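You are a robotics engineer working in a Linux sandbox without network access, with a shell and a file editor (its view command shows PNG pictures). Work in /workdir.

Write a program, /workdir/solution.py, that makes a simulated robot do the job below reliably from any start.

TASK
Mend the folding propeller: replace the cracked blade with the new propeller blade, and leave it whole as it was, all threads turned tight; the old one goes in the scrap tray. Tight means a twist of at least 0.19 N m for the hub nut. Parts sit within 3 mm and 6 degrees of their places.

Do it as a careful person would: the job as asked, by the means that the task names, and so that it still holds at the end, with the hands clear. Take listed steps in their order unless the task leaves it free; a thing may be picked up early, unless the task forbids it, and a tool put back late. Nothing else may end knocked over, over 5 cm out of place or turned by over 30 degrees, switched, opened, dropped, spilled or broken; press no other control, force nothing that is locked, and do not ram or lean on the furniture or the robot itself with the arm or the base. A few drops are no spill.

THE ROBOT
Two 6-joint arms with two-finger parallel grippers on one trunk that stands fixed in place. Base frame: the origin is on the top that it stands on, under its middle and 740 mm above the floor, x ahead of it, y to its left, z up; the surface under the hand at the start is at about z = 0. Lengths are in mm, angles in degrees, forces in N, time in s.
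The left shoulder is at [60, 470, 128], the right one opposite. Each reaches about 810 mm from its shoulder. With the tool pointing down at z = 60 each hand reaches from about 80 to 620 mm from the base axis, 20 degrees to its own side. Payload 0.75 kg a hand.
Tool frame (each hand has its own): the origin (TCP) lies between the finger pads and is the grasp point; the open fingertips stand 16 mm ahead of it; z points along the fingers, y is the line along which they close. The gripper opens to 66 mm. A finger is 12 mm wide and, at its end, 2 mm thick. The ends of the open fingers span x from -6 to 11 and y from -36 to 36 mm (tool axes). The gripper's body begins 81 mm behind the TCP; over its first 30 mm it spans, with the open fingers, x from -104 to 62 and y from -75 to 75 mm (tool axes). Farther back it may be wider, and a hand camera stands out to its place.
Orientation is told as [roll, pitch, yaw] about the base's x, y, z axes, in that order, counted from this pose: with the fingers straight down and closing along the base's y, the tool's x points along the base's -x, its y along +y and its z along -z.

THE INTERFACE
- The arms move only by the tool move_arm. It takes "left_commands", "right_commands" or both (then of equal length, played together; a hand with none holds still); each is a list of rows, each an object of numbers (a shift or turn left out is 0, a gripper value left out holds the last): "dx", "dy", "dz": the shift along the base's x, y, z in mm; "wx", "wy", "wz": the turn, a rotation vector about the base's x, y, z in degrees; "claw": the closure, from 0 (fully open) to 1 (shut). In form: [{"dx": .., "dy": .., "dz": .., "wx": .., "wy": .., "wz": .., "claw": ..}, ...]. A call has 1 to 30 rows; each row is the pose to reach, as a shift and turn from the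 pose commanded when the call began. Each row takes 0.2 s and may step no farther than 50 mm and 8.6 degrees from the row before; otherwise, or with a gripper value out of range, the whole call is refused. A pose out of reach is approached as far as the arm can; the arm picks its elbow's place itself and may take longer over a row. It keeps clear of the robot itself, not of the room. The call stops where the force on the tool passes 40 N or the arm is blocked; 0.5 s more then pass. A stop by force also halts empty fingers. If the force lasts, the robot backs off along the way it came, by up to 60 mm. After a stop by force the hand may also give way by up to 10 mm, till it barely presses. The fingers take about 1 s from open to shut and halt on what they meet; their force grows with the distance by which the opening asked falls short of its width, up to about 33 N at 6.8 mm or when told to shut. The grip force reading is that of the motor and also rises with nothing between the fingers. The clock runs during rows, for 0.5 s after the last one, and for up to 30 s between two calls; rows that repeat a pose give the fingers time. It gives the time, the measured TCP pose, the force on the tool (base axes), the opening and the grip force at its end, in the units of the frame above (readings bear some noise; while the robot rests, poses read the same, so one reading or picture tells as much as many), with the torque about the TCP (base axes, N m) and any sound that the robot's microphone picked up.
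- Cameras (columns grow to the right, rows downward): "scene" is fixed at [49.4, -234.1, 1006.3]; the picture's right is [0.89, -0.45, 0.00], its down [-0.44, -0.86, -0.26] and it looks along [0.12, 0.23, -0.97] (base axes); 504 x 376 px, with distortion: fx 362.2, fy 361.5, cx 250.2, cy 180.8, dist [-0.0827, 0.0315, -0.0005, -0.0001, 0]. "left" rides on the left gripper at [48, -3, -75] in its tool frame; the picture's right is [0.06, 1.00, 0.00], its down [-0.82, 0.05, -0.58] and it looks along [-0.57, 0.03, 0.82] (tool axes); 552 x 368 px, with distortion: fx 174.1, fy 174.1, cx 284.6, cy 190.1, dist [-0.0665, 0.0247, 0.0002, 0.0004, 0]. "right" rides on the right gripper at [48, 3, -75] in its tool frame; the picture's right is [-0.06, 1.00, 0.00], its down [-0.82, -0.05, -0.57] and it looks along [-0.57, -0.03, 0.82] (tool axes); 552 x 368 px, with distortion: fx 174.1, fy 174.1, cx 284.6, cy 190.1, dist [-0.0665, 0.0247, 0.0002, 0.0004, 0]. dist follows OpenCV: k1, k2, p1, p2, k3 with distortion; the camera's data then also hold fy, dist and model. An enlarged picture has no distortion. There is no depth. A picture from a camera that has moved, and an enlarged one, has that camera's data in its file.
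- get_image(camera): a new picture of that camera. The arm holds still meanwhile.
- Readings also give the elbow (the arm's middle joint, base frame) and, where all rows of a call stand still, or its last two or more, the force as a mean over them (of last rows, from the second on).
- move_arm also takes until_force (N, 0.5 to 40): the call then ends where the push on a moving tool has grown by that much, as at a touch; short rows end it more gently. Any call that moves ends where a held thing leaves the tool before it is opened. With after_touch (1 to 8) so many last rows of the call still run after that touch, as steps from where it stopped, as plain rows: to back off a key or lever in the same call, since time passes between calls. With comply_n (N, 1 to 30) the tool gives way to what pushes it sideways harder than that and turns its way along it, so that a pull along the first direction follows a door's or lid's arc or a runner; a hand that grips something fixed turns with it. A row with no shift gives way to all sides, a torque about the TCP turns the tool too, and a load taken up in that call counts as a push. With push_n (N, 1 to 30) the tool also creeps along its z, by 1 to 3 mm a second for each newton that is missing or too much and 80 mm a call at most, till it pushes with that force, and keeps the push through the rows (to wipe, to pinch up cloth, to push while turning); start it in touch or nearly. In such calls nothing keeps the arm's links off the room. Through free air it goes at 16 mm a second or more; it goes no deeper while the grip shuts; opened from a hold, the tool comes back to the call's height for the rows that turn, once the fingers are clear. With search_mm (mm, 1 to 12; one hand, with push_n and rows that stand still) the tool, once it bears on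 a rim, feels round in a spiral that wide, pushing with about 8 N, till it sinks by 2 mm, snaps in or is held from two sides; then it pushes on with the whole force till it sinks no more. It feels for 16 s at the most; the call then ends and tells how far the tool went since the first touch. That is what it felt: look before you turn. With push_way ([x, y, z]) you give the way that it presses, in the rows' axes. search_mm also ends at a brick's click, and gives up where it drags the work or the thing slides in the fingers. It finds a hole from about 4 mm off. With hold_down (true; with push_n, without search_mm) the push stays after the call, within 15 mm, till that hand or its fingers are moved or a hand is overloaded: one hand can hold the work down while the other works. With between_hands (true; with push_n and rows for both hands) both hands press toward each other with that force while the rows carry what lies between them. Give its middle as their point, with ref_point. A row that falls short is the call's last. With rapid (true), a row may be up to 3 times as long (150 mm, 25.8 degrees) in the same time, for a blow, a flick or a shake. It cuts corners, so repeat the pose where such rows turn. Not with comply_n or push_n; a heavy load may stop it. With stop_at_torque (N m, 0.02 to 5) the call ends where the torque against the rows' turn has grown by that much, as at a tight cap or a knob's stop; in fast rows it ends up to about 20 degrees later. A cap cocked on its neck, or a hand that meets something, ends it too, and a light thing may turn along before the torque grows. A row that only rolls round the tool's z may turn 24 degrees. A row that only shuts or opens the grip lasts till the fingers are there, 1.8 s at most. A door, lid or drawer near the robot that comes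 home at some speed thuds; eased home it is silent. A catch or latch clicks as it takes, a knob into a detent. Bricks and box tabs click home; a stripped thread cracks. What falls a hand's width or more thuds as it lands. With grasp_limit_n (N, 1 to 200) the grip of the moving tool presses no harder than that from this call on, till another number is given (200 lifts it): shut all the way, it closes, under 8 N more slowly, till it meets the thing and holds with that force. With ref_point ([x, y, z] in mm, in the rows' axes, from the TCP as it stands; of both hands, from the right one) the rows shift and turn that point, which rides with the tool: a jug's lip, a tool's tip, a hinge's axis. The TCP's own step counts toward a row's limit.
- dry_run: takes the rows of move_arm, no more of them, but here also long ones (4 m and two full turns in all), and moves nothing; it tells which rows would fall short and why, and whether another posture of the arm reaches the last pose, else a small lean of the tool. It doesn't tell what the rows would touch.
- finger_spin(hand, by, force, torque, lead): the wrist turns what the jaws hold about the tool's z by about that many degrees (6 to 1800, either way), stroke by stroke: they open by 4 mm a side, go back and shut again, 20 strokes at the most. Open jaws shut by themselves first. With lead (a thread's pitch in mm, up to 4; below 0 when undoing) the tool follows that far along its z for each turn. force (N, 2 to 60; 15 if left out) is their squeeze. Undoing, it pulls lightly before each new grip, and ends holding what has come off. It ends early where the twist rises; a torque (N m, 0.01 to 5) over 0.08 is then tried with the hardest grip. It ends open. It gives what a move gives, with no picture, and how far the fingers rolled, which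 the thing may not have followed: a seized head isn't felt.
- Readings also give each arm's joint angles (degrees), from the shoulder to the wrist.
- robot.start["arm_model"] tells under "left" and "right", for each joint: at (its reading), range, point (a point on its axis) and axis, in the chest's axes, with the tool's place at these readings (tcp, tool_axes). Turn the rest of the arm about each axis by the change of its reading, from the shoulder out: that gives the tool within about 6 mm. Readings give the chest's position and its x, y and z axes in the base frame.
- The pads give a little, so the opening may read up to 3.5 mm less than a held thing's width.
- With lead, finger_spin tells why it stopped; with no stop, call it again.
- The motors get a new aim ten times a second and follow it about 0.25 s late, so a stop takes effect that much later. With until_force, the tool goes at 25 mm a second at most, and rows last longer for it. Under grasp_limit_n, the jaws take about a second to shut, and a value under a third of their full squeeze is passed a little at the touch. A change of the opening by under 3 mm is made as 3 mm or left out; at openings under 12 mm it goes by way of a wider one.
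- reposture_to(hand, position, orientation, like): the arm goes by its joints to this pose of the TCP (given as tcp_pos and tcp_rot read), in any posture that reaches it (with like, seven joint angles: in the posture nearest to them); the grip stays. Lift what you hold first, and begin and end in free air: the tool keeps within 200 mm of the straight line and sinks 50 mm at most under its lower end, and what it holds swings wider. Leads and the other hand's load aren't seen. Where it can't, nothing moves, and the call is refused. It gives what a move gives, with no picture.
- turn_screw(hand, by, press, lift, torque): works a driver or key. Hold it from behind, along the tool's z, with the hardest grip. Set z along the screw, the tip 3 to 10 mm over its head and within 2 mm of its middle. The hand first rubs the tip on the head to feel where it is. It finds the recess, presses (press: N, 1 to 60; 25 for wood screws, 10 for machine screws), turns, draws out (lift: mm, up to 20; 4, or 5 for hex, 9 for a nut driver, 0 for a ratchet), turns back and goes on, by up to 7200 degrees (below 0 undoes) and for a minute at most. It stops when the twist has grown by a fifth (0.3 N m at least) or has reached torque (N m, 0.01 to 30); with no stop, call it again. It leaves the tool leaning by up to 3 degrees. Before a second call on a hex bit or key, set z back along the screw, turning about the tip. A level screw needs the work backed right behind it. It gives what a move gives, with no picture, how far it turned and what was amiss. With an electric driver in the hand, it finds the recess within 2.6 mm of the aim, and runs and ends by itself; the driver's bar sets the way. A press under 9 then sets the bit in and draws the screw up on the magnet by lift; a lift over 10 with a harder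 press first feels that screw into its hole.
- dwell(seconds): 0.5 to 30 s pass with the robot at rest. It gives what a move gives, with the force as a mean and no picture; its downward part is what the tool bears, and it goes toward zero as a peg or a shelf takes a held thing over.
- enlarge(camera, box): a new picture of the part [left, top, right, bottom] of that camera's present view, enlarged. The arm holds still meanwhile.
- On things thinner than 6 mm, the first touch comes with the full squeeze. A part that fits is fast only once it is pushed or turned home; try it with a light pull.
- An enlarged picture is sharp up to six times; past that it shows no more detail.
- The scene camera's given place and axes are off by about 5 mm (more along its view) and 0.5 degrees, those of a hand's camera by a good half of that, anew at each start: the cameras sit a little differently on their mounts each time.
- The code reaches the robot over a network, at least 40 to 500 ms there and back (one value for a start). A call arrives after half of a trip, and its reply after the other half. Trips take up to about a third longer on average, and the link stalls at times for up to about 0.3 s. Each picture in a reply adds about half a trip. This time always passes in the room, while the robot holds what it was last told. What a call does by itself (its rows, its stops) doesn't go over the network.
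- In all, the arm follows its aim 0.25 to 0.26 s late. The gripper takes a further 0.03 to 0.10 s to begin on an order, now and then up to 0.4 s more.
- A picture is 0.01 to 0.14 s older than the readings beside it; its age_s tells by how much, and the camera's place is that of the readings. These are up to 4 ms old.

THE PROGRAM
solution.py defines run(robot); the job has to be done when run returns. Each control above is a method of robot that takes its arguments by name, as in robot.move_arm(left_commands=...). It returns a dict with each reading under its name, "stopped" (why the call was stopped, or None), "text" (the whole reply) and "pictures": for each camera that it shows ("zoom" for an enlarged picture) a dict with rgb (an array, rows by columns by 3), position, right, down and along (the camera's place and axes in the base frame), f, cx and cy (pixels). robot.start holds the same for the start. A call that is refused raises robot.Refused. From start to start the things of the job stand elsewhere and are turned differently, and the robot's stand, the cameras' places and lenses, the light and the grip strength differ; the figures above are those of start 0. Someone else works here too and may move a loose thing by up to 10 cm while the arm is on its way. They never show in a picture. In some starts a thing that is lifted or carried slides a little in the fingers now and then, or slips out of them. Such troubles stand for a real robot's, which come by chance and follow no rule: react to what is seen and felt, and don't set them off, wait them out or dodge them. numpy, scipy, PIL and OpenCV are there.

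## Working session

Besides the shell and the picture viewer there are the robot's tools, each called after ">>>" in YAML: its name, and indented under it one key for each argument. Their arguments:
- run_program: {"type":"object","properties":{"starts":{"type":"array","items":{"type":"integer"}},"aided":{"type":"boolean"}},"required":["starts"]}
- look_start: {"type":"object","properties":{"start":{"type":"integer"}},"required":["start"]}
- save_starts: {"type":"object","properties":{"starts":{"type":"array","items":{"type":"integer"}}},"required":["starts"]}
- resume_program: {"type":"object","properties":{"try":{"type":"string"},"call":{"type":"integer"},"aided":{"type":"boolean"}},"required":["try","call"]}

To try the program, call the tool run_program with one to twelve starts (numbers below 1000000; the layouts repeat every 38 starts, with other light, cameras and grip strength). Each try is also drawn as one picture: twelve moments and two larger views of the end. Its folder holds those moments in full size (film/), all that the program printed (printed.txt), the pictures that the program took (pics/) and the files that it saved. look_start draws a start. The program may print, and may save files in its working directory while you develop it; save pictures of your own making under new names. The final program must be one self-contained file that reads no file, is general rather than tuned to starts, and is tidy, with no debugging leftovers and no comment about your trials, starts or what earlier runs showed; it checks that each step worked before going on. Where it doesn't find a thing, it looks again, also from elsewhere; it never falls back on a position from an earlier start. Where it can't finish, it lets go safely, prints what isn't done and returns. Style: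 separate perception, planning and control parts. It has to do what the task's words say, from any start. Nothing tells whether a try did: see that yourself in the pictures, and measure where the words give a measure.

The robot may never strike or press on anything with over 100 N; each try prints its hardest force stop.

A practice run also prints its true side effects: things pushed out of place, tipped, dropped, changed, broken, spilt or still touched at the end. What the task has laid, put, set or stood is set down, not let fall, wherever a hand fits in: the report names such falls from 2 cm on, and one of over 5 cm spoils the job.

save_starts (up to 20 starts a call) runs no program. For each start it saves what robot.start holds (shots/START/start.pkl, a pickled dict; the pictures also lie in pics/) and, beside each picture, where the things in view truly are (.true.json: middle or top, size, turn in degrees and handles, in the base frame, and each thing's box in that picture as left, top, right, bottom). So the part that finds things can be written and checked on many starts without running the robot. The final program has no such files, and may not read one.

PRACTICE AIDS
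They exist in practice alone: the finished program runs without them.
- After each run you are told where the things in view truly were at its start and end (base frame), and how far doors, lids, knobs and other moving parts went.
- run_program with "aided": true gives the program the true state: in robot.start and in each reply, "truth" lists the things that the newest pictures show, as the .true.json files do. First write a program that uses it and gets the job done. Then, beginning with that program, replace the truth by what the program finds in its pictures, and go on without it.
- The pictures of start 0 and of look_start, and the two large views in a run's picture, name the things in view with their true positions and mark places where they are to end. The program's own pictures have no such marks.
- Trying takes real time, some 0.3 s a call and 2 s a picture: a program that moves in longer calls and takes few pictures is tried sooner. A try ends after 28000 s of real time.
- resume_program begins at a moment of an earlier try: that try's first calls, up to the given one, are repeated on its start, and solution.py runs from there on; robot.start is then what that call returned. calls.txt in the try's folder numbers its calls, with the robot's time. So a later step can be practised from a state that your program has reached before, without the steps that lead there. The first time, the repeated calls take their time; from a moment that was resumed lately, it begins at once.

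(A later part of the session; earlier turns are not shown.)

View /tmp/m.png

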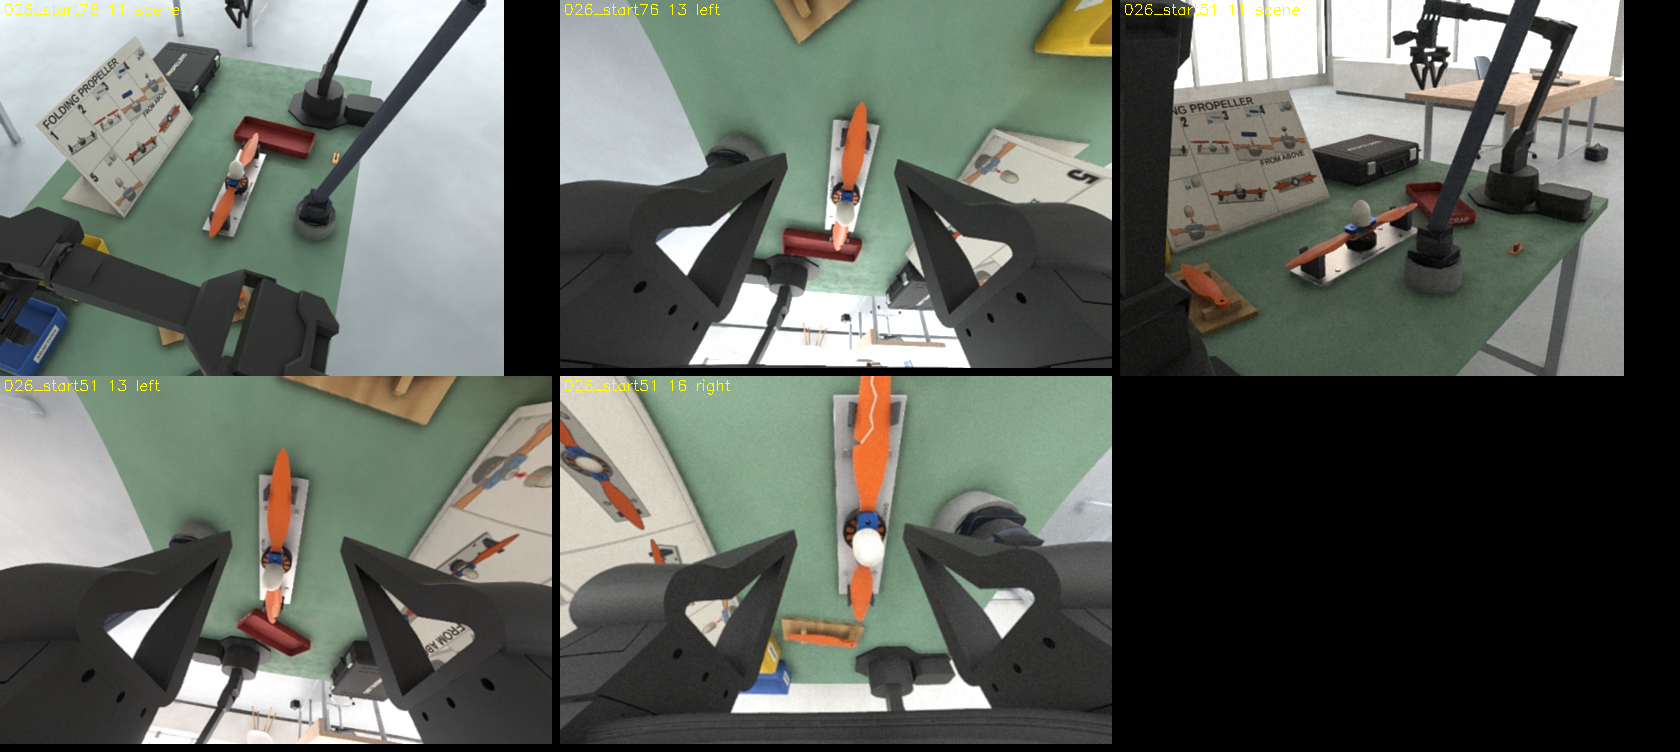

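```bash
cd /workdir; df -h . | tail -1; mkdir -p old; cp -r dev old/dev_ctx5; wc -l dev/p*.py dev/dbg.py; cat b.sh; cat dev/p0_geom.py dev/p1_vision.py
```

```text
/dev/vda        252G   12G   70G  15% /
   98 dev/p0_geom.py
  305 dev/p1_vision.py
  100 dev/p2_shapes.py
  149 dev/p3_find.py
  256 dev/p4_arm.py
  126 dev/p5_plan.py
  398 dev/p6_skills.py
  223 dev/p7_job.py
   10 dev/pic.py
   67 dev/dbg.py
 1732 total
#!/bin/bash
cd /workdir/dev; cat p0_geom.py p1_vision.py p2_shapes.py p3_find.py p4_arm.py p5_plan.py p6_skills.py p7_job.py dbg.py "$@" > ../solution.py; python3 -m py_compile ../solution.py
import copy
from collections import namedtuple

import cv2
import numpy as np
from scipy.spatial.transform import Rotation

# ============================================================================
# Geometry. A pose is a 4 x 4 matrix; lengths are in mm, angles in degrees.
# ============================================================================

X, Y, Z = np.eye(3)
FINGERS_DOWN = np.diag([-1.0, 1.0, -1.0])


def turn(vector):
    return Rotation.from_rotvec(np.asarray(vector, float), degrees=True).as_matrix()


def turn_vector(rotation):
    return Rotation.from_matrix(rotation).as_rotvec(degrees=True)


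def pose(place=(0, 0, 0), rotation=None):
    out = np.eye(4)
    out[:3, 3] = place
    if rotation is not None:
        out[:3, :3] = rotation
    return out


def flat_pose(place, yaw=0.0):
    return pose(place, turn(yaw * Z))


def tool_pose(place, yaw=0.0):
    """The tool with its fingers straight down."""
    return pose(place, turn(yaw * Z) @ FINGERS_DOWN)


def inverse(p):
    return pose(-p[:3, :3].T @ p[:3, 3], p[:3, :3].T)


def carry(p, points):
    return np.asarray(points, float) @ p[:3, :3].T + p[:3, 3]


def shifted(p, shift):
    return pose(p[:3, 3] + shift, p[:3, :3])


def gap(goal, now):
    """Shift and turn that take one pose to the other, as six numbers."""
    return np.r_[goal[:3, 3] - now[:3, 3], turn_vector(goal[:3, :3] @ now[:3, :3].T)]


def stepped(p, step):
    return pose(p[:3, 3] + step[:3], turn(step[3:]) @ p[:3, :3])


def at_height(p, z):
    return shifted(p, (z - p[2, 3]) * Z)


def line_through(poses, shift, angle):
    """Poses on straight lines through the given ones, no more than this shift and this angle apart."""
    line = [poses[0]]
    for last, goal in zip(poses, poses[1:]):
        step = gap(goal, last)
        count = int(np.ceil(max(norm(step[:3]) / shift, norm(step[3:]) / angle, 1e-6)))
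        line += [stepped(last, step * k / count) for k in range(1, count + 1)]
    return line


def norm(vector):
    return float(np.linalg.norm(vector))


def unit(vectors):
    return vectors / np.maximum(np.linalg.norm(vectors, axis=-1, keepdims=True), 1e-9)


def wrap(angle, period=360.0):
    return (angle + period / 2) % period - period / 2


def bearing(vector):
    return float(np.degrees(np.arctan2(vector[1], vector[0])))


def yaw_of(p):
    return bearing(p[:3, 0])


def tilt_of(p):
    return float(np.degrees(np.arccos(np.clip(p[2, 2], -1, 1))))


# ============================================================================
# Perception: pictures, colours, and fitting a shape's outline to a picture
# ============================================================================

TABLE_COLOUR = np.array([122.0, 152.0, 132.0])


def ramp(value, low, high):
    return np.clip((value - low) / (high - low), 0, 1)


def chroma(rgb):
    logs = np.log(rgb + 6.0)
    return logs[..., 0] - logs[..., 1], logs[..., 2] - logs[..., 1]


def colours(rgb):
    """How well each pixel matches each of the job's materials, from 0 to 1."""
    red, blue = chroma(rgb)
    light = rgb.max(-1)
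    green = -red - blue
    bluish = ramp(blue - red, 0.45, 0.9) * ramp(blue, 0.05, 0.2)
    warm = ramp(-blue, 0.15, 0.3) * ramp(light, 60, 90)
    return {
        "table": ramp(green, 0.14, 0.24) * ramp(-red, 0.02, 0.1) * ramp(blue, 0.06, -0.02)
        * ramp(-blue, 0.5, 0.35) * ramp(light, 35, 55),
        "orange": warm * ramp(red, 0.28, 0.45) * ramp(red + blue, 0.55, 0.35),
        "wood": warm * ramp(red, 0.02, 0.1) * ramp(red, 0.45, 0.3) * ramp(-blue, 1.0, 0.75),
        "red": ramp(red, 0.45, 0.65) * ramp(red + blue, 0.35, 0.55) * ramp(light, 35, 55),
        "blue": bluish,
        "pale": ramp(np.hypot(red, blue), 0.3, 0.17) * ramp(green, 0.24, 0.14) * ramp(light, 75, 105),
        "dark": ramp(light, 100, 75) * (1 - bluish),
        "light": ramp(light, 85, 110),
    }


def camera_gain(picture):
    """The gains that take a camera's cast and exposure out, by the table top: the greenest large area in view."""
    few = cv2.blur(np.asarray(picture["rgb"], np.float32), (4, 4))[::4, ::4].reshape(-1, 3)
    red, blue = chroma(few)
    green = np.where((np.abs(red - blue) < 0.6) & (few[:, 1] > 50), -red - blue, -1)
    return TABLE_COLOUR / np.median(few[np.abs(green - np.percentile(green, 92)) < 0.06], 0)


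def balanced(rgb):
    """The picture with what is left of cast and shade taken out, where enough of the table top is in it."""
    rgb = rgb.astype(np.float32)
    few = rgb[::4, ::4].reshape(-1, 3)
    red, blue = chroma(few)
    top = (red < -0.1) & (red > -0.45) & (blue < -0.03) & (blue > -0.35) & (few[:, 1] > 70)
    if top.mean() < 0.03:
        return rgb
    gain = TABLE_COLOUR / np.median(few[top], 0)
    return rgb * (gain * np.clip(gain[1], 0.8, 1.4) / gain[1]).astype(np.float32)


class View:
    """One picture and its camera. 'camera' is the best known pose of that camera."""

    def __init__(self, picture, gain):
        axes = np.column_stack([picture["right"], picture["down"], picture["along"]])
        self.camera = pose(picture["position"], Rotation.from_matrix(axes).as_matrix())
        self.focal = np.array([picture["f"], picture.get("fy", picture["f"])], float)
        self.centre = np.array([picture["cx"], picture["cy"]], float)
        self.dist = np.array(picture.get("dist", np.zeros(5)), float)
        self.image = cv2.GaussianBlur(balanced(np.asarray(picture["rgb"]) * gain), (0, 0), 0.6)
        self.size = np.array(self.image.shape[1::-1])
        self.hidden = np.zeros(self.image.shape[:2], np.uint8)

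    def pixels(self, points):
        local = carry(inverse(self.camera), points)
        xy = local[..., :2] / np.maximum(local[..., 2:], 1.0)
        x, y = xy[..., 0], xy[..., 1]
        r2 = np.minimum(x * x + y * y, 4.0)
        k1, k2, p1, p2, k3 = self.dist
        radial = 1 + r2 * (k1 + r2 * (k2 + r2 * k3))
        bent = np.stack([x * radial + 2 * p1 * x * y + p2 * (r2 + 2 * x * x),
                         y * radial + p1 * (r2 + 2 * y * y) + 2 * p2 * x * y], -1)
        return bent * self.focal + self.centre

    def lookup(self, layer, pixels):
        flat = np.clip(pixels.reshape(-1, pixels.shape[-2], 2), -9, 9999).astype(np.float32)
        found = cv2.remap(layer, flat, None, cv2.INTER_LINEAR, borderMode=cv2.BORDER_REPLICATE)
        return found.reshape(pixels.shape[:-1] + layer.shape[2:])

    def shows(self, pixels):
        inside = np.all((pixels > 1) & (pixels < self.size - 2), -1)
        return inside & (self.lookup(self.hidden, pixels) == 0)

    def hide(self, pixels, margin=0):
        """Marks the convex patch round these pixels as covered by something nearer."""
        patch = cv2.convexHull(np.clip(pixels, -9999, 9999).round().astype(np.int32))
        cv2.fillConvexPoly(self.hidden, patch, 255)
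        if margin:
            cv2.polylines(self.hidden, [patch], True, 255, int(2 * margin) + 1)

    def within(self, frame):
        """This view with its camera told in another frame."""
        view = copy.copy(self)
        view.camera = inverse(frame) @ self.camera
        return view

    def without(self, points, margin=2.0):
        """This view with a convex body, and some millimetres round it, left out."""
        view = copy.copy(self)
        view.hidden = self.hidden.copy()
        view.hide(view.pixels(points), margin * view.scale(points.mean(0)))
        return view

    def scale(self, point):
        """Pixels to a millimetre at this point."""
        return self.focal[0] / max(carry(inverse(self.camera), point)[2], 40.0)


def ring(radius, z, centre=(0, 0), count=40):
    angle = np.arange(count) * 2 * np.pi / count
    return np.c_[centre[0] + radius * np.cos(angle), centre[1] + radius * np.sin(angle), np.full(count, z)]


def lathe(profile, centre=(0, 0)):
    return np.vstack([ring(radius, z, centre) for radius, z in profile])


def slab(length, width, heights, corner=0.0):
    arc = np.linspace(0, np.pi / 2, 6 if corner else 1)
    return np.array([(sx * (length / 2 - corner) + corner * np.cos(t),
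                      sy * (width / 2 - corner) + corner * np.sin(t), z)
                     for k, (sx, sy) in enumerate([(1, 1), (-1, 1), (-1, -1), (1, -1)])
                     for t in arc + k * np.pi / 2 for z in heights])


class Contour:
    """A line that parts one material (on its inner side) from others."""

    def __init__(self, vertices, inside, outside, step, keep=None, weight=1.0):
        self.vertices = np.asarray(vertices, float)
        self.inside, self.outside = inside.split(), outside.split()
        self.step, self.keep, self.weight = step, keep, weight
        self.place = pose()

    def at(self, place, weight=1.0):
        moved = copy.copy(self)
        moved.place, moved.weight = place @ self.place, self.weight * weight
        return moved

    def line(self, eye):
        return self.vertices

    def outline(self, eye):
        """Evenly spread points of the line as seen from eye, and its direction at each."""
        line = self.line(carry(inverse(self.place), eye))
        legs = np.diff(line, axis=0)
        ends = np.r_[0, np.cumsum(np.linalg.norm(legs, axis=1))]
        marks = np.arange(self.step / 2, ends[-1], self.step)
        leg = np.searchsorted(ends, marks, "right") - 1
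        ways = unit(legs)[leg]
        points = line[leg] + ways * (marks - ends[leg])[:, None]
        kept = self.keep(points) if self.keep else slice(None)
        return carry(self.place, points[kept]), ways[kept] @ self.place[:3, :3].T


class Solid(Contour):
    """The silhouette of a convex body."""

    def line(self, eye):
        rays = unit(self.vertices - eye)
        ahead = unit(rays.mean(0))
        for _ in range(40):
            widest = rays[np.argmin(rays @ ahead)]
            if widest @ ahead > 0.2:
                break
            ahead = unit(ahead + 0.2 * widest)
        side = unit(np.cross(ahead, X if abs(ahead[0]) < 0.8 else Y))
        flat = np.c_[rays @ side, rays @ np.cross(ahead, side)] / np.maximum(rays @ ahead, 0.01)[:, None]
        loop = cv2.convexHull((flat * 1000).astype(np.float32), returnPoints=False)[:, 0]
        return self.vertices[np.r_[loop, loop[0]]]


class Loft(Contour):
    """The silhouette of a long body, given as cross-sections along its x."""

    def line(self, eye):
        rays, (dy, dz) = self.vertices - eye, -eye[1:]
        angle = np.arctan2(dy * rays[..., 2] - dz * rays[..., 1], dy * rays[..., 1] + dz * rays[..., 2])
        k = np.arange(len(rays))
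        return np.vstack([self.vertices[k, angle.argmax(1)], self.vertices[k, angle.argmin(1)][::-1]])


def find_edges(view, contour, place, reach):
    """Looks across a contour, up to reach pixels to either side, for its change of material.

    Gives the contour's points in view, the pixels of the edges found, their normals and their weights."""
    points, ways = contour.outline(carry(inverse(place), view.camera[:3, 3]))
    at = view.pixels(carry(place, points))
    seen = view.shows(at) if len(at) else []
    if not np.any(seen):
        return np.zeros((0, 3)), np.zeros((0, 2)), np.zeros((0, 2)), np.zeros(0)
    points, at = points[seen], at[seen]
    way = unit(view.pixels(carry(place, points + 0.1 * ways[seen])) - at)
    normal = np.c_[way[:, 1], -way[:, 0]]
    steps = np.arange(-2 * round(reach) - 8, 2 * round(reach) + 9) / 2
    spots = at[:, None] + steps[None, :, None] * normal[:, None]
    rgb = sum(view.lookup(view.image, spots + k * way[:, None]) for k in (-0.8, 0, 0.8)) / 3
    kinds, shown = colours(rgb), view.shows(spots)
    inner = np.max([kinds[k] for k in contour.inside], 0) * shown
    outer = np.max([kinds[k] for k in contour.outside], 0) * shown * (1 - inner)
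    slope = np.linalg.norm(np.gradient(rgb, axis=1), axis=-1)
    middle = np.arange(8, len(steps) - 8)
    fits = (inner[:, middle - 3] + inner[:, middle - 5]) * (outer[:, middle + 3] + outer[:, middle + 5]) / 4
    best = (fits * slope[:, middle] * np.exp(-0.5 * (steps[middle] / reach) ** 2)).argmax(1)
    window = middle[best][:, None] + np.arange(-3, 4)
    peak = np.take_along_axis(slope, window, 1)
    sharp = peak[:, 3] / np.maximum(peak.max(1), 1e-6)
    weight = ramp(fits[np.arange(len(at)), best], 0.25, 0.6) * ramp(peak[:, 3], 1.5, 4) * ramp(sharp, 0.5, 0.8)
    peak = np.maximum(peak - 0.5 * peak.max(1, keepdims=True), 0) + 1e-9
    offset = (peak * steps[window]).sum(1) / peak.sum(1)
    return points, at + offset[:, None] * normal, normal, weight


Fit = namedtuple("Fit", "pose support count doubt")


def fit(views, shape, guess, spread, reach=6.0, start=None):
    """The pose near guess at which the shape's contours lie on the edges in the views.

    spread: how far the guess may be off, in three shifts and three turns. reach: how far to look, in mm.
    The result also tells the share and number of points that met an edge, and the doubt left in the pose."""
    spread = np.asarray(spread, float)
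    step = np.zeros(6) if start is None else gap(start, guess)
    for stage in (1.0, 0.7, 0.45, 0.25, 0.1, 0.0, 0.0):
        place, edges = stepped(guess, step), []
        for view in views:
            width = float(np.clip(reach * stage * view.scale(place[:3, 3]), 2.0, 30.0))
            found = [find_edges(view, contour, place, width) for contour in shape]
            trust = np.concatenate([np.full(len(f[0]), c.weight) for c, f in zip(shape, found)])
            noise = max(0.3 + view.focal[0] / 3000, width / 6)
            edges.append((view, noise, trust, *map(np.concatenate, zip(*found))))
        weight = np.concatenate([e[-1] for e in edges])
        trust = np.concatenate([e[2] for e in edges])

        def misses(trial):
            moved = stepped(guess, trial)
            return np.concatenate([((view.pixels(carry(moved, points)) - spots) * normals).sum(1) / noise
                                   for view, noise, _, points, spots, normals, _ in edges])

        for _ in range(4):
            miss = misses(step)
            slopes = np.array([(misses(step + 0.01 * axis) - miss) / 0.01 for axis in np.eye(6)]).T
            share = 0.25 * weight * trust / (1 + miss ** 2)
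            stiffness = slopes.T @ (slopes * share[:, None]) + np.diag(spread ** -2.0)
            step = step - np.linalg.solve(stiffness, slopes.T @ (share * miss) + step / spread ** 2)
    met = int(np.sum((weight > 0.3) & (np.abs(misses(step)) < 2.5)))
    return Fit(stepped(guess, step), met / max(len(weight), 1), met, np.sqrt(np.diag(np.linalg.inv(stiffness))))


def top_view(view, z, middle, radius, cell):
    """The colours on the level z round a point as maps (rows along x), and the cells' places."""
    offsets = np.arange(-round(radius / cell), round(radius / cell) + 1) * cell
    xs, ys = np.meshgrid(middle[0] + offsets, middle[1] + offsets, indexing="ij")
    points = np.stack([xs, ys, np.full_like(xs, z)], -1)
    spots = view.pixels(points)
    local = carry(inverse(view.camera), points)
    shown = view.shows(spots) & (local[..., 2] > 0.45 * np.linalg.norm(local, axis=-1))
    maps = {k: v * shown for k, v in colours(view.lookup(view.image, spots)).items()}
    return {**maps, "shown": shown}, points


def stencils(outlines, yaws, half, cell):
    """A footprint drawn on a map's grid, once for each yaw."""
    for yaw in yaws:
        inside = np.zeros((2 * half + 1,) * 2, np.uint8)
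        for outline in outlines:
            corners = carry(flat_pose((0, 0, 0), yaw), outline)[:, 1::-1] / cell + half
            cv2.fillPoly(inside, [np.round(corners * 16).astype(np.int32)], 1, shift=4)
        yield inside


def search(view, material, ground, outlines, z, middle, radius, yaws, cell=2.5, most=3):
    """The level poses, best first, at which a footprint is filled with a material and bordered by the ground.

    A part of the footprint may be out of view or behind something dark, such as an arm."""
    half = int(max(np.linalg.norm(o[:, :2], axis=1).max() for o in outlines) / cell) + 6
    maps, points = top_view(view, z, middle, radius + half * cell, cell)
    paint, floor = (np.max([maps[k] for k in kinds.split()], 0) for kinds in (material, ground))
    clear = np.max([maps["shown"] - maps["dark"], paint, floor], 0)

    def share(layer, patch):
        patch = (patch / patch.sum()).astype(np.float32)
        met, seen = (cv2.matchTemplate(m.astype(np.float32), patch, cv2.TM_CCORR) for m in (layer, clear))
        return met / (0.3 + 0.7 * np.maximum(seen, 0.4))

    scores = np.array([share(paint, inside) * share(floor, cv2.dilate(inside, disc(5)) - cv2.dilate(inside, disc(2)))
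                       for inside in stencils(outlines, yaws, half, cell)])
    found = []
    for _ in range(most):
        k, row, column = np.unravel_index(scores.argmax(), scores.shape)
        found.append((float(scores[k, row, column]), flat_pose(points[row + half, column + half], yaws[k])))
        near = max(half // 3, 4)
        scores[:, max(row - near, 0):row + near + 1, max(column - near, 0):column + near + 1] = -1
    return found


def disc(radius):
    return cv2.getStructuringElement(cv2.MORPH_ELLIPSE, (2 * radius + 1,) * 2)
```

```bash
cd /workdir; cat dev/p2_shapes.py dev/p3_find.py
```

```text
# ============================================================================
# Perception: the shapes of the things. The stand's origin is on the table under
# the shaft, its y along the blades; a part's origin is under its middle (a
# blade's under its hole), with x along the part.
# ============================================================================

PIN_OFFSET, PIN_TOP, SHAFT_TOP = 26.0, 60.0, 86.0
BLADE_SEAT, BAR_SEAT, NUT_SEAT = 45.0, 53.0, 62.0
THREAD_START, THREAD_PITCH = 69.1, 1.25
REST_HEIGHT, TRAY_FLOOR, TRAY_RIM, BLADE_MIDDLE = 24.0, 4.0, 28.0, 77.0

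BLADE_SECTIONS = [(12, 8.4, 8), (20, 8.7, 8), (28, 10.9, 6), (38, 14.2, 3), (50, 16.8, 1.4), (62, 18.2, 1.2),
                  (74, 18.9, 1), (86, 17.9, 1), (100, 16.8, 1), (115, 14.6, 1), (130, 12.6, 1), (142, 10.1, 0.8),
                  (152, 7.7, 0.6), (159, 4.8, 0.5), (163.5, 1.4, 0.5)]
WING_BODY = np.array([[(x, -half, 0), (x, half, 0), (x, half, top), (x, -half, top)]
                      for x, half, top in BLADE_SECTIONS])
ROOT_BODY = lathe([(10.45, 0), (10.45, 8)])
BAR_BODY = slab(73.6, 24, (0, 9), 6.0)
NUT_BODY = lathe([(13, 0), (13, 14.5)])
SPINNER_BODY = lathe([(17.97, 0), (17.97, 25.5), (17.3, 29.4), (15.4, 33.4), (13.1, 37), (11, 40), (8, 42.5), (1, 46)])
TRAY_BODY = slab(230, 100, (0, TRAY_RIM), 6.0)
STAND_BODY = slab(80, 390, (0, 55))
BLADE_FOOTPRINT = np.vstack([WING_BODY[:, 0], WING_BODY[::-1, 1], ring(10.45, 0, count=12)[2:11]])

ANYTHING = "table pale wood red dark blue orange"


def other_than(material):
    return ANYTHING.replace(material, "")


def placed(shape, place, weight=1.0):
    return [contour.at(place, weight) for contour in shape]


WING = [Loft(WING_BODY, "orange", other_than("orange"), 2.0)]
BLADE = WING + [Solid(ROOT_BODY, "orange", other_than("orange"), 0.6, keep=lambda p: p[:, 0] < 6)]
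BAR = [Solid(BAR_BODY, "blue", other_than("blue"), 1.0)]
KNURL = np.array([ring(12.15 if k % 2 else 13.05, 14.1, count=48)[k % 48] for k in range(48, -1, -1)])
NUT = [Contour(KNURL, "pale", other_than("pale"), 0.62),
       Solid(ring(4.25, 14.5), other_than("pale"), "pale", 0.7)]
SPINNER = [Solid(SPINNER_BODY, "pale", other_than("pale"), 1.0)]
TRAY = [Solid(TRAY_BODY, "red", "table pale", 3.0)]

PLATE = [Solid(slab(79.7, 300, [6.6]), "pale", "table", 3.0)]
MOTOR = [Solid(lathe([(30.8, 28), (30.8, 36)]), "dark", "pale table", 1.5, keep=lambda p: abs(p[:, 0]) > 17)]
MOTOR += [Solid(carry(flat_pose((0, 0, 39), angle), slab(10, 6, [0]) + 21 * X), "orange", "dark", 1.2,
                keep=lambda p: abs(p[:, 0]) > 16) for angle in (15, 45, 135, 165, 195, 225, 315, 345)]

# A finger's silhouette, in the tool's frame with the jaws shut.
FINGER_EDGE = np.array([(11.8, 13.65, -4), (9.0, 1.4, 16), (9.0, 0, 16), (-1.2, 0, 16), (-8.45, 2.0, -4)])


def finger_edges(opening):
    edge = FINGER_EDGE + opening / 2 * Y
    return edge[::-1], edge * (1, -1, 1)


def blade_seat(side):
    """A blade's pose on the stand; side is +1 for the pin towards the stand's +y, else -1."""
    return flat_pose((0, side * PIN_OFFSET, BLADE_SEAT), side * 90)


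class Part:
    """A loose part: how it looks, how it is gripped, and where it was last known to be.

    bodies are convex and together cover it; it is found by its footprint at the height 'sight'. It looks the
    same after a turn by 'period' (0: any turn). It goes onto a pin or shaft that ends at the height 'tip'; its
    hole meets that end with its underside at the height 'mouth'."""

    def __init__(self, name, material, shape, bodies, footprint, sight, period, width, grip, tip, recess=0.0):
        self.name, self.material, self.shape, self.bodies = name, material, shape, bodies
        self.footprint, self.sight, self.period = footprint, sight, period
        self.width, self.grip, self.tip, self.mouth = width, np.array(grip, float), tip, tip - recess
        self.points, self.is_blade = np.vstack(bodies), shape is BLADE
        self.seat = self.pose = None
        self.mounted = self.lost = self.fallen = False

    def fit(self, views, guess, spread, reach):
        """Fits the part's shape to the views. A round part keeps the guess's turn about its axis."""
        if self.period:
            return fit(views, self.shape, guess, spread, reach)
        twists = (0, 5, 10) if self.shape is NUT else (0,)
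        fits = [fit(views, self.shape, guess @ pose(rotation=turn(twist * Z)), [*spread[:5], 4], reach)
                for twist in twists]
        best = max(fits, key=lambda found: found.count)
        return best._replace(pose=best.pose @ pose(rotation=turn(-yaw_of(inverse(guess) @ best.pose) * Z)))


def blade(name):
    bodies = [ROOT_BODY, WING_BODY[:3].reshape(-1, 3), WING_BODY[2:].reshape(-1, 3)]
    return Part(name, "orange", BLADE, bodies, BLADE_FOOTPRINT, 3, 360, 18.0, (20.5, 0, 17.5), PIN_TOP)


def hub_parts():
    return (Part("clamp bar", "blue", BAR, [BAR_BODY], slab(74, 24, [0], 6), 8, 180, 24.0, (3, 0, 18), SHAFT_TOP),
            Part("hub nut", "pale", NUT, [NUT_BODY], ring(12, 0), 14, 0, 25.5, (1, 0, 19.5), SHAFT_TOP),
            Part("spinner", "pale", SPINNER, [SPINNER_BODY], ring(19, 0), 24, 0, 36.0, (2.5, 0, 26), SHAFT_TOP, 18))


# ============================================================================
# Perception: finding things
# ============================================================================

WORK_AREA = (230.0, 0.0), 480.0


def find_stand(view, seats, middle, radius, yaws):
    """The stand's rough pose, by the blades on these seats; None if they are not seen."""
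    footprints = [carry(seat, BLADE_FOOTPRINT) for seat in seats]
    score, place = search(view, "orange", "pale table blue dark red", footprints, BLADE_SEAT, middle, radius, yaws,
                          most=1)[0]
    log('find stand', score, six(place))  #DBG
    return shifted(place, -BLADE_SEAT * Z) if score > 0.42 else None


def find_part(view, part, middle, radius, askew=False):
    """The pose of a part near a point; None if it is not seen. askew: it may lie on anything, and not level."""
    levels, ground = [TRAY_FLOOR, REST_HEIGHT] if part.is_blade else [0.0], "table wood red"
    spread, reach = [8, 8, 4, 1, 1, 5], 8
    if askew:
        levels, ground = [TRAY_FLOOR, REST_HEIGHT, BAR_SEAT], other_than(part.material)
        spread, reach = [10, 10, 15, 10, 15, 6], 12
    yaws, cell = np.arange(0, part.period or 1, 4.0), 2.5 if part.period else 1.5
    guesses = [(score, shifted(place, -part.sight * Z)) for z in levels for score, place in
               search(view, part.material, ground, [part.footprint], z + part.sight, middle, radius, yaws, cell)]
    guesses.sort(key=lambda guess: -guess[0])
    log('find', part.name, [round(g[0], 2) for g in guesses])  #DBG
    guesses = [guess for score, guess in guesses[:4] if score > max(0.3, 0.75 * guesses[0][0])]
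    if part.is_blade:
        guesses += [guess @ flat_pose((2 * BLADE_MIDDLE, 0, 0), 180) for guess in guesses]
    fits = [part.fit([view], guess, spread, reach) for guess in guesses]
    for f in fits: log('   fit', six(f.pose), f.support, f.count)  #DBG
    fits = [found for found in fits if found.support > 0.4]
    return max(fits, key=lambda found: found.support * found.count).pose if fits else None


def find_tray(view, middle, radius):
    """The scrap tray's pose, with x along it; None unless a side and an end of it are seen."""
    cell, half, yaws = 4.0, 33, np.arange(0, 180, 3.0)
    maps, points = top_view(view, TRAY_RIM - 4, middle, radius + half * cell, cell)
    evidence = (maps["red"] - maps["table"]).astype(np.float32)
    scores = np.array([cv2.matchTemplate(evidence, inside.astype(np.float32), cv2.TM_CCORR) / inside.sum()
                       for inside in stencils([slab(230, 100, [0])], yaws, half, cell)])
    k, row, column = np.unravel_index(scores.argmax(), scores.shape)
    guess = flat_pose(points[row + half, column + half] * (1, 1, 0), yaws[k])
    found = fit([view], TRAY, guess, [10, 10, 2, 1, 1, 4], 14)
    log('tray', scores.max(), six(guess), six(found.pose), found.support, found.count, found.doubt); keep('tray', view, (TRAY, found.pose))  #DBG
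    if scores.max() < 0.15 or found.support < 0.4 or found.doubt[:2].max() > 4:
        return None
    return flat_pose(found.pose[:3, 3] * (1, 1, 0), yaw_of(found.pose))


def blemish(view, place):
    """The share of a blade's outer half that is not plain orange; None if too little of it is in view."""
    spots = np.array([(x, y, 1) for x in np.arange(70, 150, 0.5)
                      for y in np.linspace(-0.7, 0.7, 25) * np.interp(x, *np.array(BLADE_SECTIONS).T[:2])])
    pixels = view.pixels(carry(place, spots))
    rgb = view.lookup(view.image, pixels)
    kinds = colours(rgb)
    seen = view.shows(pixels) & (kinds["dark"] < 0.5)
    if seen.mean() < 0.6:
        return None
    red = chroma(rgb[seen])[0]
    return float(np.mean(red < 0.72 * np.median(red)))


class Room:
    """A map of the table: where it is bare, and where something tall may stand."""

    CELL = 5.0

    def __init__(self, views, stand, columns):
        layers, points = zip(*[top_view(view, 0, *WORK_AREA, self.CELL) for view in views])
        self.corner, self.columns = points[0][0, 0, :2], columns

        def seen(kinds):
            found = np.max([maps[kind] for maps in layers for kind in kinds.split()], 0) > 0.4
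            return cv2.morphologyEx(found.astype(np.uint8), cv2.MORPH_CLOSE, disc(1))

        on_stand = np.all(np.abs(carry(inverse(stand), points[0])[..., :2]) < STAND_BODY.max(0)[:2], -1)
        low = cv2.morphologyEx(seen("table red wood orange") | on_stand, cv2.MORPH_OPEN, disc(3))
        self.bare, self.depth = (cv2.distanceTransform(layer, cv2.DIST_L2, 5) * self.CELL
                                 for layer in (seen("table") & ~on_stand, 1 - low))

    def lookup(self, layer, points):
        cells = np.clip(np.round((points[..., :2] - self.corner) / self.CELL).astype(int), 0, len(layer) - 1)
        return layer[cells[..., 0], cells[..., 1]]

    def space(self, points):
        """How far the table is bare round each point."""
        return self.lookup(self.bare, points)

    def intrusion(self, points):
        """How deep the points reach into the robot's own columns, or over things that may be tall."""
        depth = self.lookup(self.depth, points) - 0.25 * points[..., 2]
        for middle, radius in self.columns:
            depth = np.maximum(depth, 2 * (radius - np.linalg.norm(points[..., :2] - middle[:2], axis=-1)))
        return float(max(depth.max(), 0.0))


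class Bench:
    """What is known of the table and of the things on it."""

    def __init__(self):
        self.stand = self.tray = self.room = None
        self.good, self.cracked, self.new = map(blade, ("good blade", "cracked blade", "new blade"))
        self.bar, self.nut, self.spinner = hub_parts()
        self.parts = self.good, self.cracked, self.new, self.bar, self.nut, self.spinner

    def mount(self, part, height=None):
        """Notes that a part is on its pin or shaft: seated, or else at this height."""
        part.pose = self.stand @ (part.seat if height is None else at_height(part.seat, height))
        part.mounted = True

    def landmarks(self):
        """The stand's shape, with the parts that are on it."""
        return PLATE + MOTOR + [part.shape[0].at(inverse(self.stand) @ part.pose, 0.25) for part in self.parts
                                if part.mounted and part.period]

    def others(self, part):
        return [other for other in self.parts if other is not part and other.pose is not None]

    def space(self, points, part):
        """How far it is from each point to the nearest thing on the table, this part aside."""
        space = self.room.space(points)
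        for other in self.others(part):
            spans = points[:, None, :2] - carry(other.pose, other.footprint)[:, :2]
            space = np.minimum(space, np.linalg.norm(spans, axis=-1).min(1))
        return space

    def find(self, view, part, middle, radius, askew=False):
        """A part's pose in a view, leaving out the other parts of its colour and, unless askew, the stand."""
        for other in self.others(part):
            if other.material == part.material:
                view = view.without(carry(other.pose, other.points), 4)
        if not askew:
            view = view.without(carry(self.stand, STAND_BODY), 0)
        found = find_part(view, part, middle, radius, askew)
        keep('find', view, *([] if found is None else [(part.shape, found)])); truth(part.name.split()[-1])  #DBG
        return found


def in_tray(tray, place):
    """Whether a blade at this pose lies within the tray's walls."""
    inside = np.abs(carry(inverse(tray) @ place, BLADE_FOOTPRINT)).max(0)
    return bool(np.all(inside < TRAY_BODY.max(0)))
```

```bash
cd /workdir; cat dev/p7_job.py dev/dbg.py
```

```text
# ============================================================================
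# The job
# ============================================================================

LOOKOUTS = [(200, 150, 230), (200, 380, 230)]


class Job:
    def __init__(self, robot):
        self.link, self.bench = Link(robot), Bench()
        self.hands = [Hand(self.link, side, self.bench) for side in ("left", "right")]
        self.fitter = None

    def use(self, hand):
        """Clears the table of the other hand."""
        for other in self.hands:
            if other is not hand:
                other.retire()
        return hand

    def nearest(self, place):
        return min(self.hands, key=lambda hand: norm(hand.chain.shoulder - place[:3, 3]) - 20 * hand.sign)

    def hunt(self, what, finder, hands=None):
        """Looks for a thing with the scene camera, and then with the hands from several places."""
        self.use(None)
        found = finder(self.link.look("scene"))
        for hand in hands or self.hands:
            for x, y, z in LOOKOUTS:
                if found is None:
                    self.use(hand).travel(tool_pose((x, y * hand.sign, z), hand.home_yaw))
                    found = finder(hand.past_load(hand.see()[0]))
        if found is None:
            raise Trouble(f"the {what} is not to be seen")
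        return found

    def survey(self):
        bench, seats = self.bench, [blade_seat(1), blade_seat(-1)]
        for hand in self.hands:
            hand.anchor()
            hand.open_to(FULL_OPENING)
        self.use(None)
        self.link.call("dwell", seconds=0.5)
        for hand in self.hands:
            hand.look()
        scene = self.link.look("scene")
        keep('scene', scene)  #DBG
        bench.stand = self.hunt("stand", lambda view: find_stand(view, seats, *WORK_AREA, np.arange(-88, 90, 4.0)))
        for part, seat in zip((bench.good, bench.cracked), seats):
            part.seat = seat
            bench.mount(part)
        found = fit([scene], bench.landmarks(), bench.stand, [10, 10, 3, 0.5, 0.5, 4], 8)
        log('scene fit', six(found.pose), found.support)  #DBG
        if found.support > 0.3:
            bench.stand = flat_pose(found.pose[:3, 3] * (1, 1, 0), yaw_of(found.pose))
        self.fitter = self.nearest(bench.stand)
        for part, z in ((bench.bar, BAR_SEAT), (bench.nut, NUT_SEAT), (bench.spinner, NUT_SEAT)):
            part.seat = flat_pose((0, 0, z), self.fitter.home_yaw)
        for part in (bench.good, bench.cracked, bench.bar, bench.nut, bench.spinner):
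            bench.mount(part)
        views, marks = [scene], np.zeros(2)
        for hand in sorted(self.hands, key=lambda hand: hand is self.fitter):
            self.use(hand).travel(hand.over_stand(0, 70 * hand.sign, 185))
            view = hand.look()
            hand.gauge_camera(view)
            hand.hide_fingers(view)
            guess = find_stand(view, seats, bench.stand[:3, 3], 60, yaw_of(bench.stand) + np.arange(-10, 11, 2.0))
            hand.take_bearing([view], bench.stand if guess is None else guess)
            hand.take_bearing([view])
            views.append(view)
            for k, seat in enumerate(seats):
                place = bench.stand @ seat
                close = self.link.look_closer(hand.side, view, carry(place, WING_BODY[4:].reshape(-1, 3)))
                hand.hide_fingers(close)
                mark = blemish(close, place)
                log('blemish', k, mark); keep(f'wing{k}', close, ([], place))  #DBG
                marks[k] += mark or 0.0
        bad = int(np.argmax(marks))
        bench.good.seat, bench.cracked.seat, bench.new.seat = seats[1 - bad], seats[bad], seats[bad]
        bench.mount(bench.good)
        bench.mount(bench.cracked)
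        columns = [(np.zeros(3), 45.0)] + [(hand.chain.shoulder, 95.0) for hand in self.hands]
        bench.room = Room(views, bench.stand, columns)
        cv2.imwrite('room.png', np.hstack([bench.room.bare * 3, bench.room.depth * 3]).clip(0, 255).astype(np.uint8))  #DBG

    def holder(self, part):
        return next((hand for hand in self.hands if hand.load is part), None)

    def locate(self, part):
        """Finds a part whose place is in doubt: on its seat, near where it was, or anywhere on the table."""
        bench = self.bench
        part.mounted = False
        if part.pose is not None:
            if norm(gap(part.pose, bench.stand @ part.seat)[:2]) < 25:
                part.lost = part.fallen = not self.use(self.fitter).look_on_stand(part)
                if part.mounted:
                    return
            try:
                return self.use(self.nearest(part.pose)).look_over(part)
            except Trouble as trouble:
                print(f"Looking further: {trouble}.")
        part.pose = self.hunt(part.name, lambda view: bench.find(view, part, *WORK_AREA))
        self.use(self.nearest(part.pose)).look_over(part)

    def pick_up(self, part, places):
        bench = self.bench
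        if part.lost or part.pose is None:
            self.locate(part)
        hands = sorted(self.hands, key=lambda hand: hand is not self.fitter)
        hand, grip, part.pose = plan_grip(hands, bench, part, places)
        part.seat = facing(part, part.seat, hand.home_yaw)
        self.use(hand)
        if not part.mounted:
            hand.take_from_table(part, grip)
        elif part is bench.nut:
            hand.unscrew()
            hand.close_on(part)
            hand.lift_off()
        else:
            hand.take_from_stand(part, grip)

    def take(self, part, places=()):
        """Gives a hand that holds a part and can bring it to one of the places.

        Where the hand that reaches the part cannot, it sets the part down for the other one."""
        for _ in range(6):
            hand = self.holder(part)
            if hand is None:
                self.pick_up(part, places)
            elif not places or hand.can_bring([facing(part, place, hand.home_yaw) for place in places]):
                return self.use(hand)
            else:
                other = next(other for other in self.hands if other is not hand)
                self.use(hand).put_down(plan_parking(hand, other, self.bench))
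        raise Trouble(f"no hand has got the {part.name}")

    def set_aside(self, part):
        hand = self.take(part)
        hand.put_down(plan_parking(hand, self.fitter, self.bench))

    def find_tray(self):
        self.bench.tray = self.hunt("scrap tray", lambda view: find_tray(view, *WORK_AREA), self.hands[::-1])

    def scrap(self):
        bench, part = self.bench, self.bench.cracked
        if not self.holder(part):
            self.find_tray()
        hand = self.take(part, tray_places(bench.tray))
        for _ in range(4):
            was, bench.tray = bench.tray, self.use(hand).spot_tray()
            if bench.tray is None:
                self.find_tray()
            elif norm(gap(bench.tray, was)[:2]) < 40:
                break
        hand.put_down(min(tray_places(bench.tray), key=lambda place: norm(gap(place, hand.load_pose)[3:])))
        part.lost = True
        hand.open_to(FULL_OPENING)
        hand.travel(at_height(part.pose @ pose(-30 * X) @ inverse(hand.held), CARRY_HEIGHT + 30))
        view = hand.see()[0]
        tray, found = find_tray(view, bench.tray[:3, 3], 130), part.fit([view], part.pose, [5, 5, 3, 2, 2, 3], 10)
        log('in tray', six(found.pose), gap(found.pose, part.pose), found.support, found.count); keep('intray', view, (part.shape, found.pose))  #DBG
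        if tray is None or found.support < 0.4 or not in_tray(tray, found.pose):
            raise Trouble("the cracked blade is not seen in the tray")
        bench.tray, part.pose, part.lost = tray, found.pose, False

    def fit_part(self, part, height, push, slack):
        """Puts a part on the stand at this height. push: how far the aim may go beyond; slack: the miss allowed."""
        hand = self.take(part, [self.bench.stand @ part.seat])
        hand.slide_on()
        hand.press_home(height, push)
        hand.release()
        hand.check_seat(part, height, slack)

    def steps(self):
        bench = self.bench
        return [("look the propeller over", self.survey),
                ("take the spinner off", lambda: self.set_aside(bench.spinner)),
                ("take the hub nut off", lambda: self.set_aside(bench.nut)),
                ("take the clamp bar off", lambda: self.set_aside(bench.bar)),
                ("put the cracked blade in the scrap tray", self.scrap),
                ("fit the new blade", lambda: self.fit_part(bench.new, BLADE_SEAT, 5, 5.0)),
                ("fit the clamp bar", lambda: self.fit_part(bench.bar, BAR_SEAT, 8, 1.5)),
                ("start the hub nut", lambda: self.fit_part(bench.nut, THREAD_START, 5, 2.0)),
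                ("turn the hub nut tight", lambda: self.use(self.fitter).screw_tight()),
                ("press the spinner on", lambda: self.fit_part(bench.spinner, NUT_SEAT, 20, 1.5))]

    def attempt(self, name, step):
        """Tries a step a few times. Tells whether it worked."""
        for _ in range(5):
            try:
                step()
                return True
            except Trouble as trouble:
                print(f"Could not {name}: {trouble}.")
                log('TROUBLE', trouble, _T[0]); truth('')  #DBG
            for hand in self.hands:
                try:
                    hand.come_free()
                except Trouble as trouble:
                    print(f"While backing away: {trouble}.")
        return False

    def let_go(self):
        for hand in self.hands:
            if hand.load:
                self.use(hand).put_down(plan_parking(hand, hand, self.bench))

    def run(self):
        steps = self.steps()
        log('=====', steps[0][0], _T[0])  #DBG
        while steps and self.attempt(*steps[0]):
            steps.pop(0)
            log('=====', steps[0][0] if steps else 'end', _T[0])  #DBG
        self.attempt("let go", self.let_go)
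        self.attempt("clear the hands", lambda: self.use(None))
        print("Not done: " + "; ".join(name for name, _ in steps) + "." if steps else "The propeller is mended.")


def run(robot):
    robot = Rec(robot)  #DBG
    Job(robot).run()
import pickle, os, glob, json, time, traceback
np.set_printoptions(precision=2, suppress=True, linewidth=170)
_LOG=open('log.txt','w'); _N=[0]; _REC=[]; _L=[None]; _T=[0.0]
REPLAY=None
KEEP=True
def log(*a):
    _LOG.write(f"#{_N[0]} "+' '.join(f'{x:.2f}' if isinstance(x,(float,np.floating)) else str(x) for x in a)+'\n'); _LOG.flush()
def six(p):
    R=p[:3,:3]
    if R[2,2]<0: R=R@FINGERS_DOWN
    return np.r_[p[:3,3],Rotation.from_matrix(R).as_euler('xyz',degrees=True)]
def _pack(r):
    r=dict(r); r['pictures']={k:{**v,'rgb':cv2.imencode('.png',np.asarray(v['rgb'],np.uint8))[1].tobytes()} for k,v in (r.get('pictures') or {}).items()}
    return r
def _unpack(r):
    r=dict(r); r['pictures']={k:{**v,'rgb':cv2.imdecode(np.frombuffer(v['rgb'],np.uint8),1)} for k,v in (r.get('pictures') or {}).items()}
    return r
class Rec:
    def __init__(self,robot):
        self.robot=robot; self.old=[]; self.Refused=robot.Refused
        self.start=robot.start
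        if REPLAY:
            old=pickle.load(open(f'/workdir/runs/{REPLAY[0]}/rec.pkl','rb'))
            self.start=_unpack(old[0][2]); self.old=old[1:REPLAY[1]+1]
        _REC.append(('start',{},_pack(self.start))); _L[0]=self.start
    def __getattr__(self,name):
        def f(**kw):
            if self.old:
                n,k,r=self.old.pop(0); assert n==name,(n,name,_N[0])
                r=_unpack(r)
            else:
                try: r=getattr(self.robot,name)(**kw)
                except self.Refused as e:
                    log('REFUSED',name,e); raise
            _N[0]+=1; _L[0]=r; _REC.append((name,kw,_pack(r))); _T[0]=r.get('time',_T[0])
            if r.get('stopped'): log('STOPPED',name,r['stopped'][:110])
            for l in r['text'].split('\n'):
                if l.startswith('heard'): log(l)
            return r
        return f
def st(a,tag=''):
    log(tag,a.side,six(a.pose),'F',a.reading('force'),'T',a.reading('torque'),'w',a.opening,'g',a.reading('grasp_force'),'t',_T[0])
def truth(*names):
    for t in _L[0].get('truth') or []:
        if 'centre' in t and any(n in t['name'] for n in names): log('   truth',t['name'],t['centre'],t['yaw'],t['tilt'])
def extra(r): log('   text:',' | '.join(l for l in r['text'].split('\n') if not l.startswith(('left','right','chest','time'))))
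def keep(tag,view,*items):
    if not KEEP: return
    im=np.clip(view.image,0,255).astype(np.uint8)[:,:,::-1].copy()
    im[view.hidden>0]=im[view.hidden>0]*0.7+np.array([40,0,0])
    v=copy.copy(view); v.image=np.clip(v.image,0,255).astype(np.uint8)
    if KEEP==2 or KEEP is True: pickle.dump((v.__dict__,[p for s,p in items]),open(f'v{_N[0]:03d}_{tag}.pkl','wb'))
    for shape,place in items:
        for c in shape:
            pts=c.outline(carry(inverse(place),view.camera[:3,3]))[0]
            if len(pts):
                for u in view.pixels(carry(place,pts))[::2]:
                    if abs(u).max()<2000: cv2.circle(im,tuple(np.round(u*8).astype(int)),5,(255,0,255),-1,cv2.LINE_AA,3)
    cv2.imwrite(f'v{_N[0]:03d}_{tag}.png',im)
def done(): pickle.dump(_REC,open('rec.pkl','wb'))

_run=run
def run(robot):
    try: _run(robot)
    except Exception:
        log(traceback.format_exc()); print(traceback.format_exc())
    finally: done()
```

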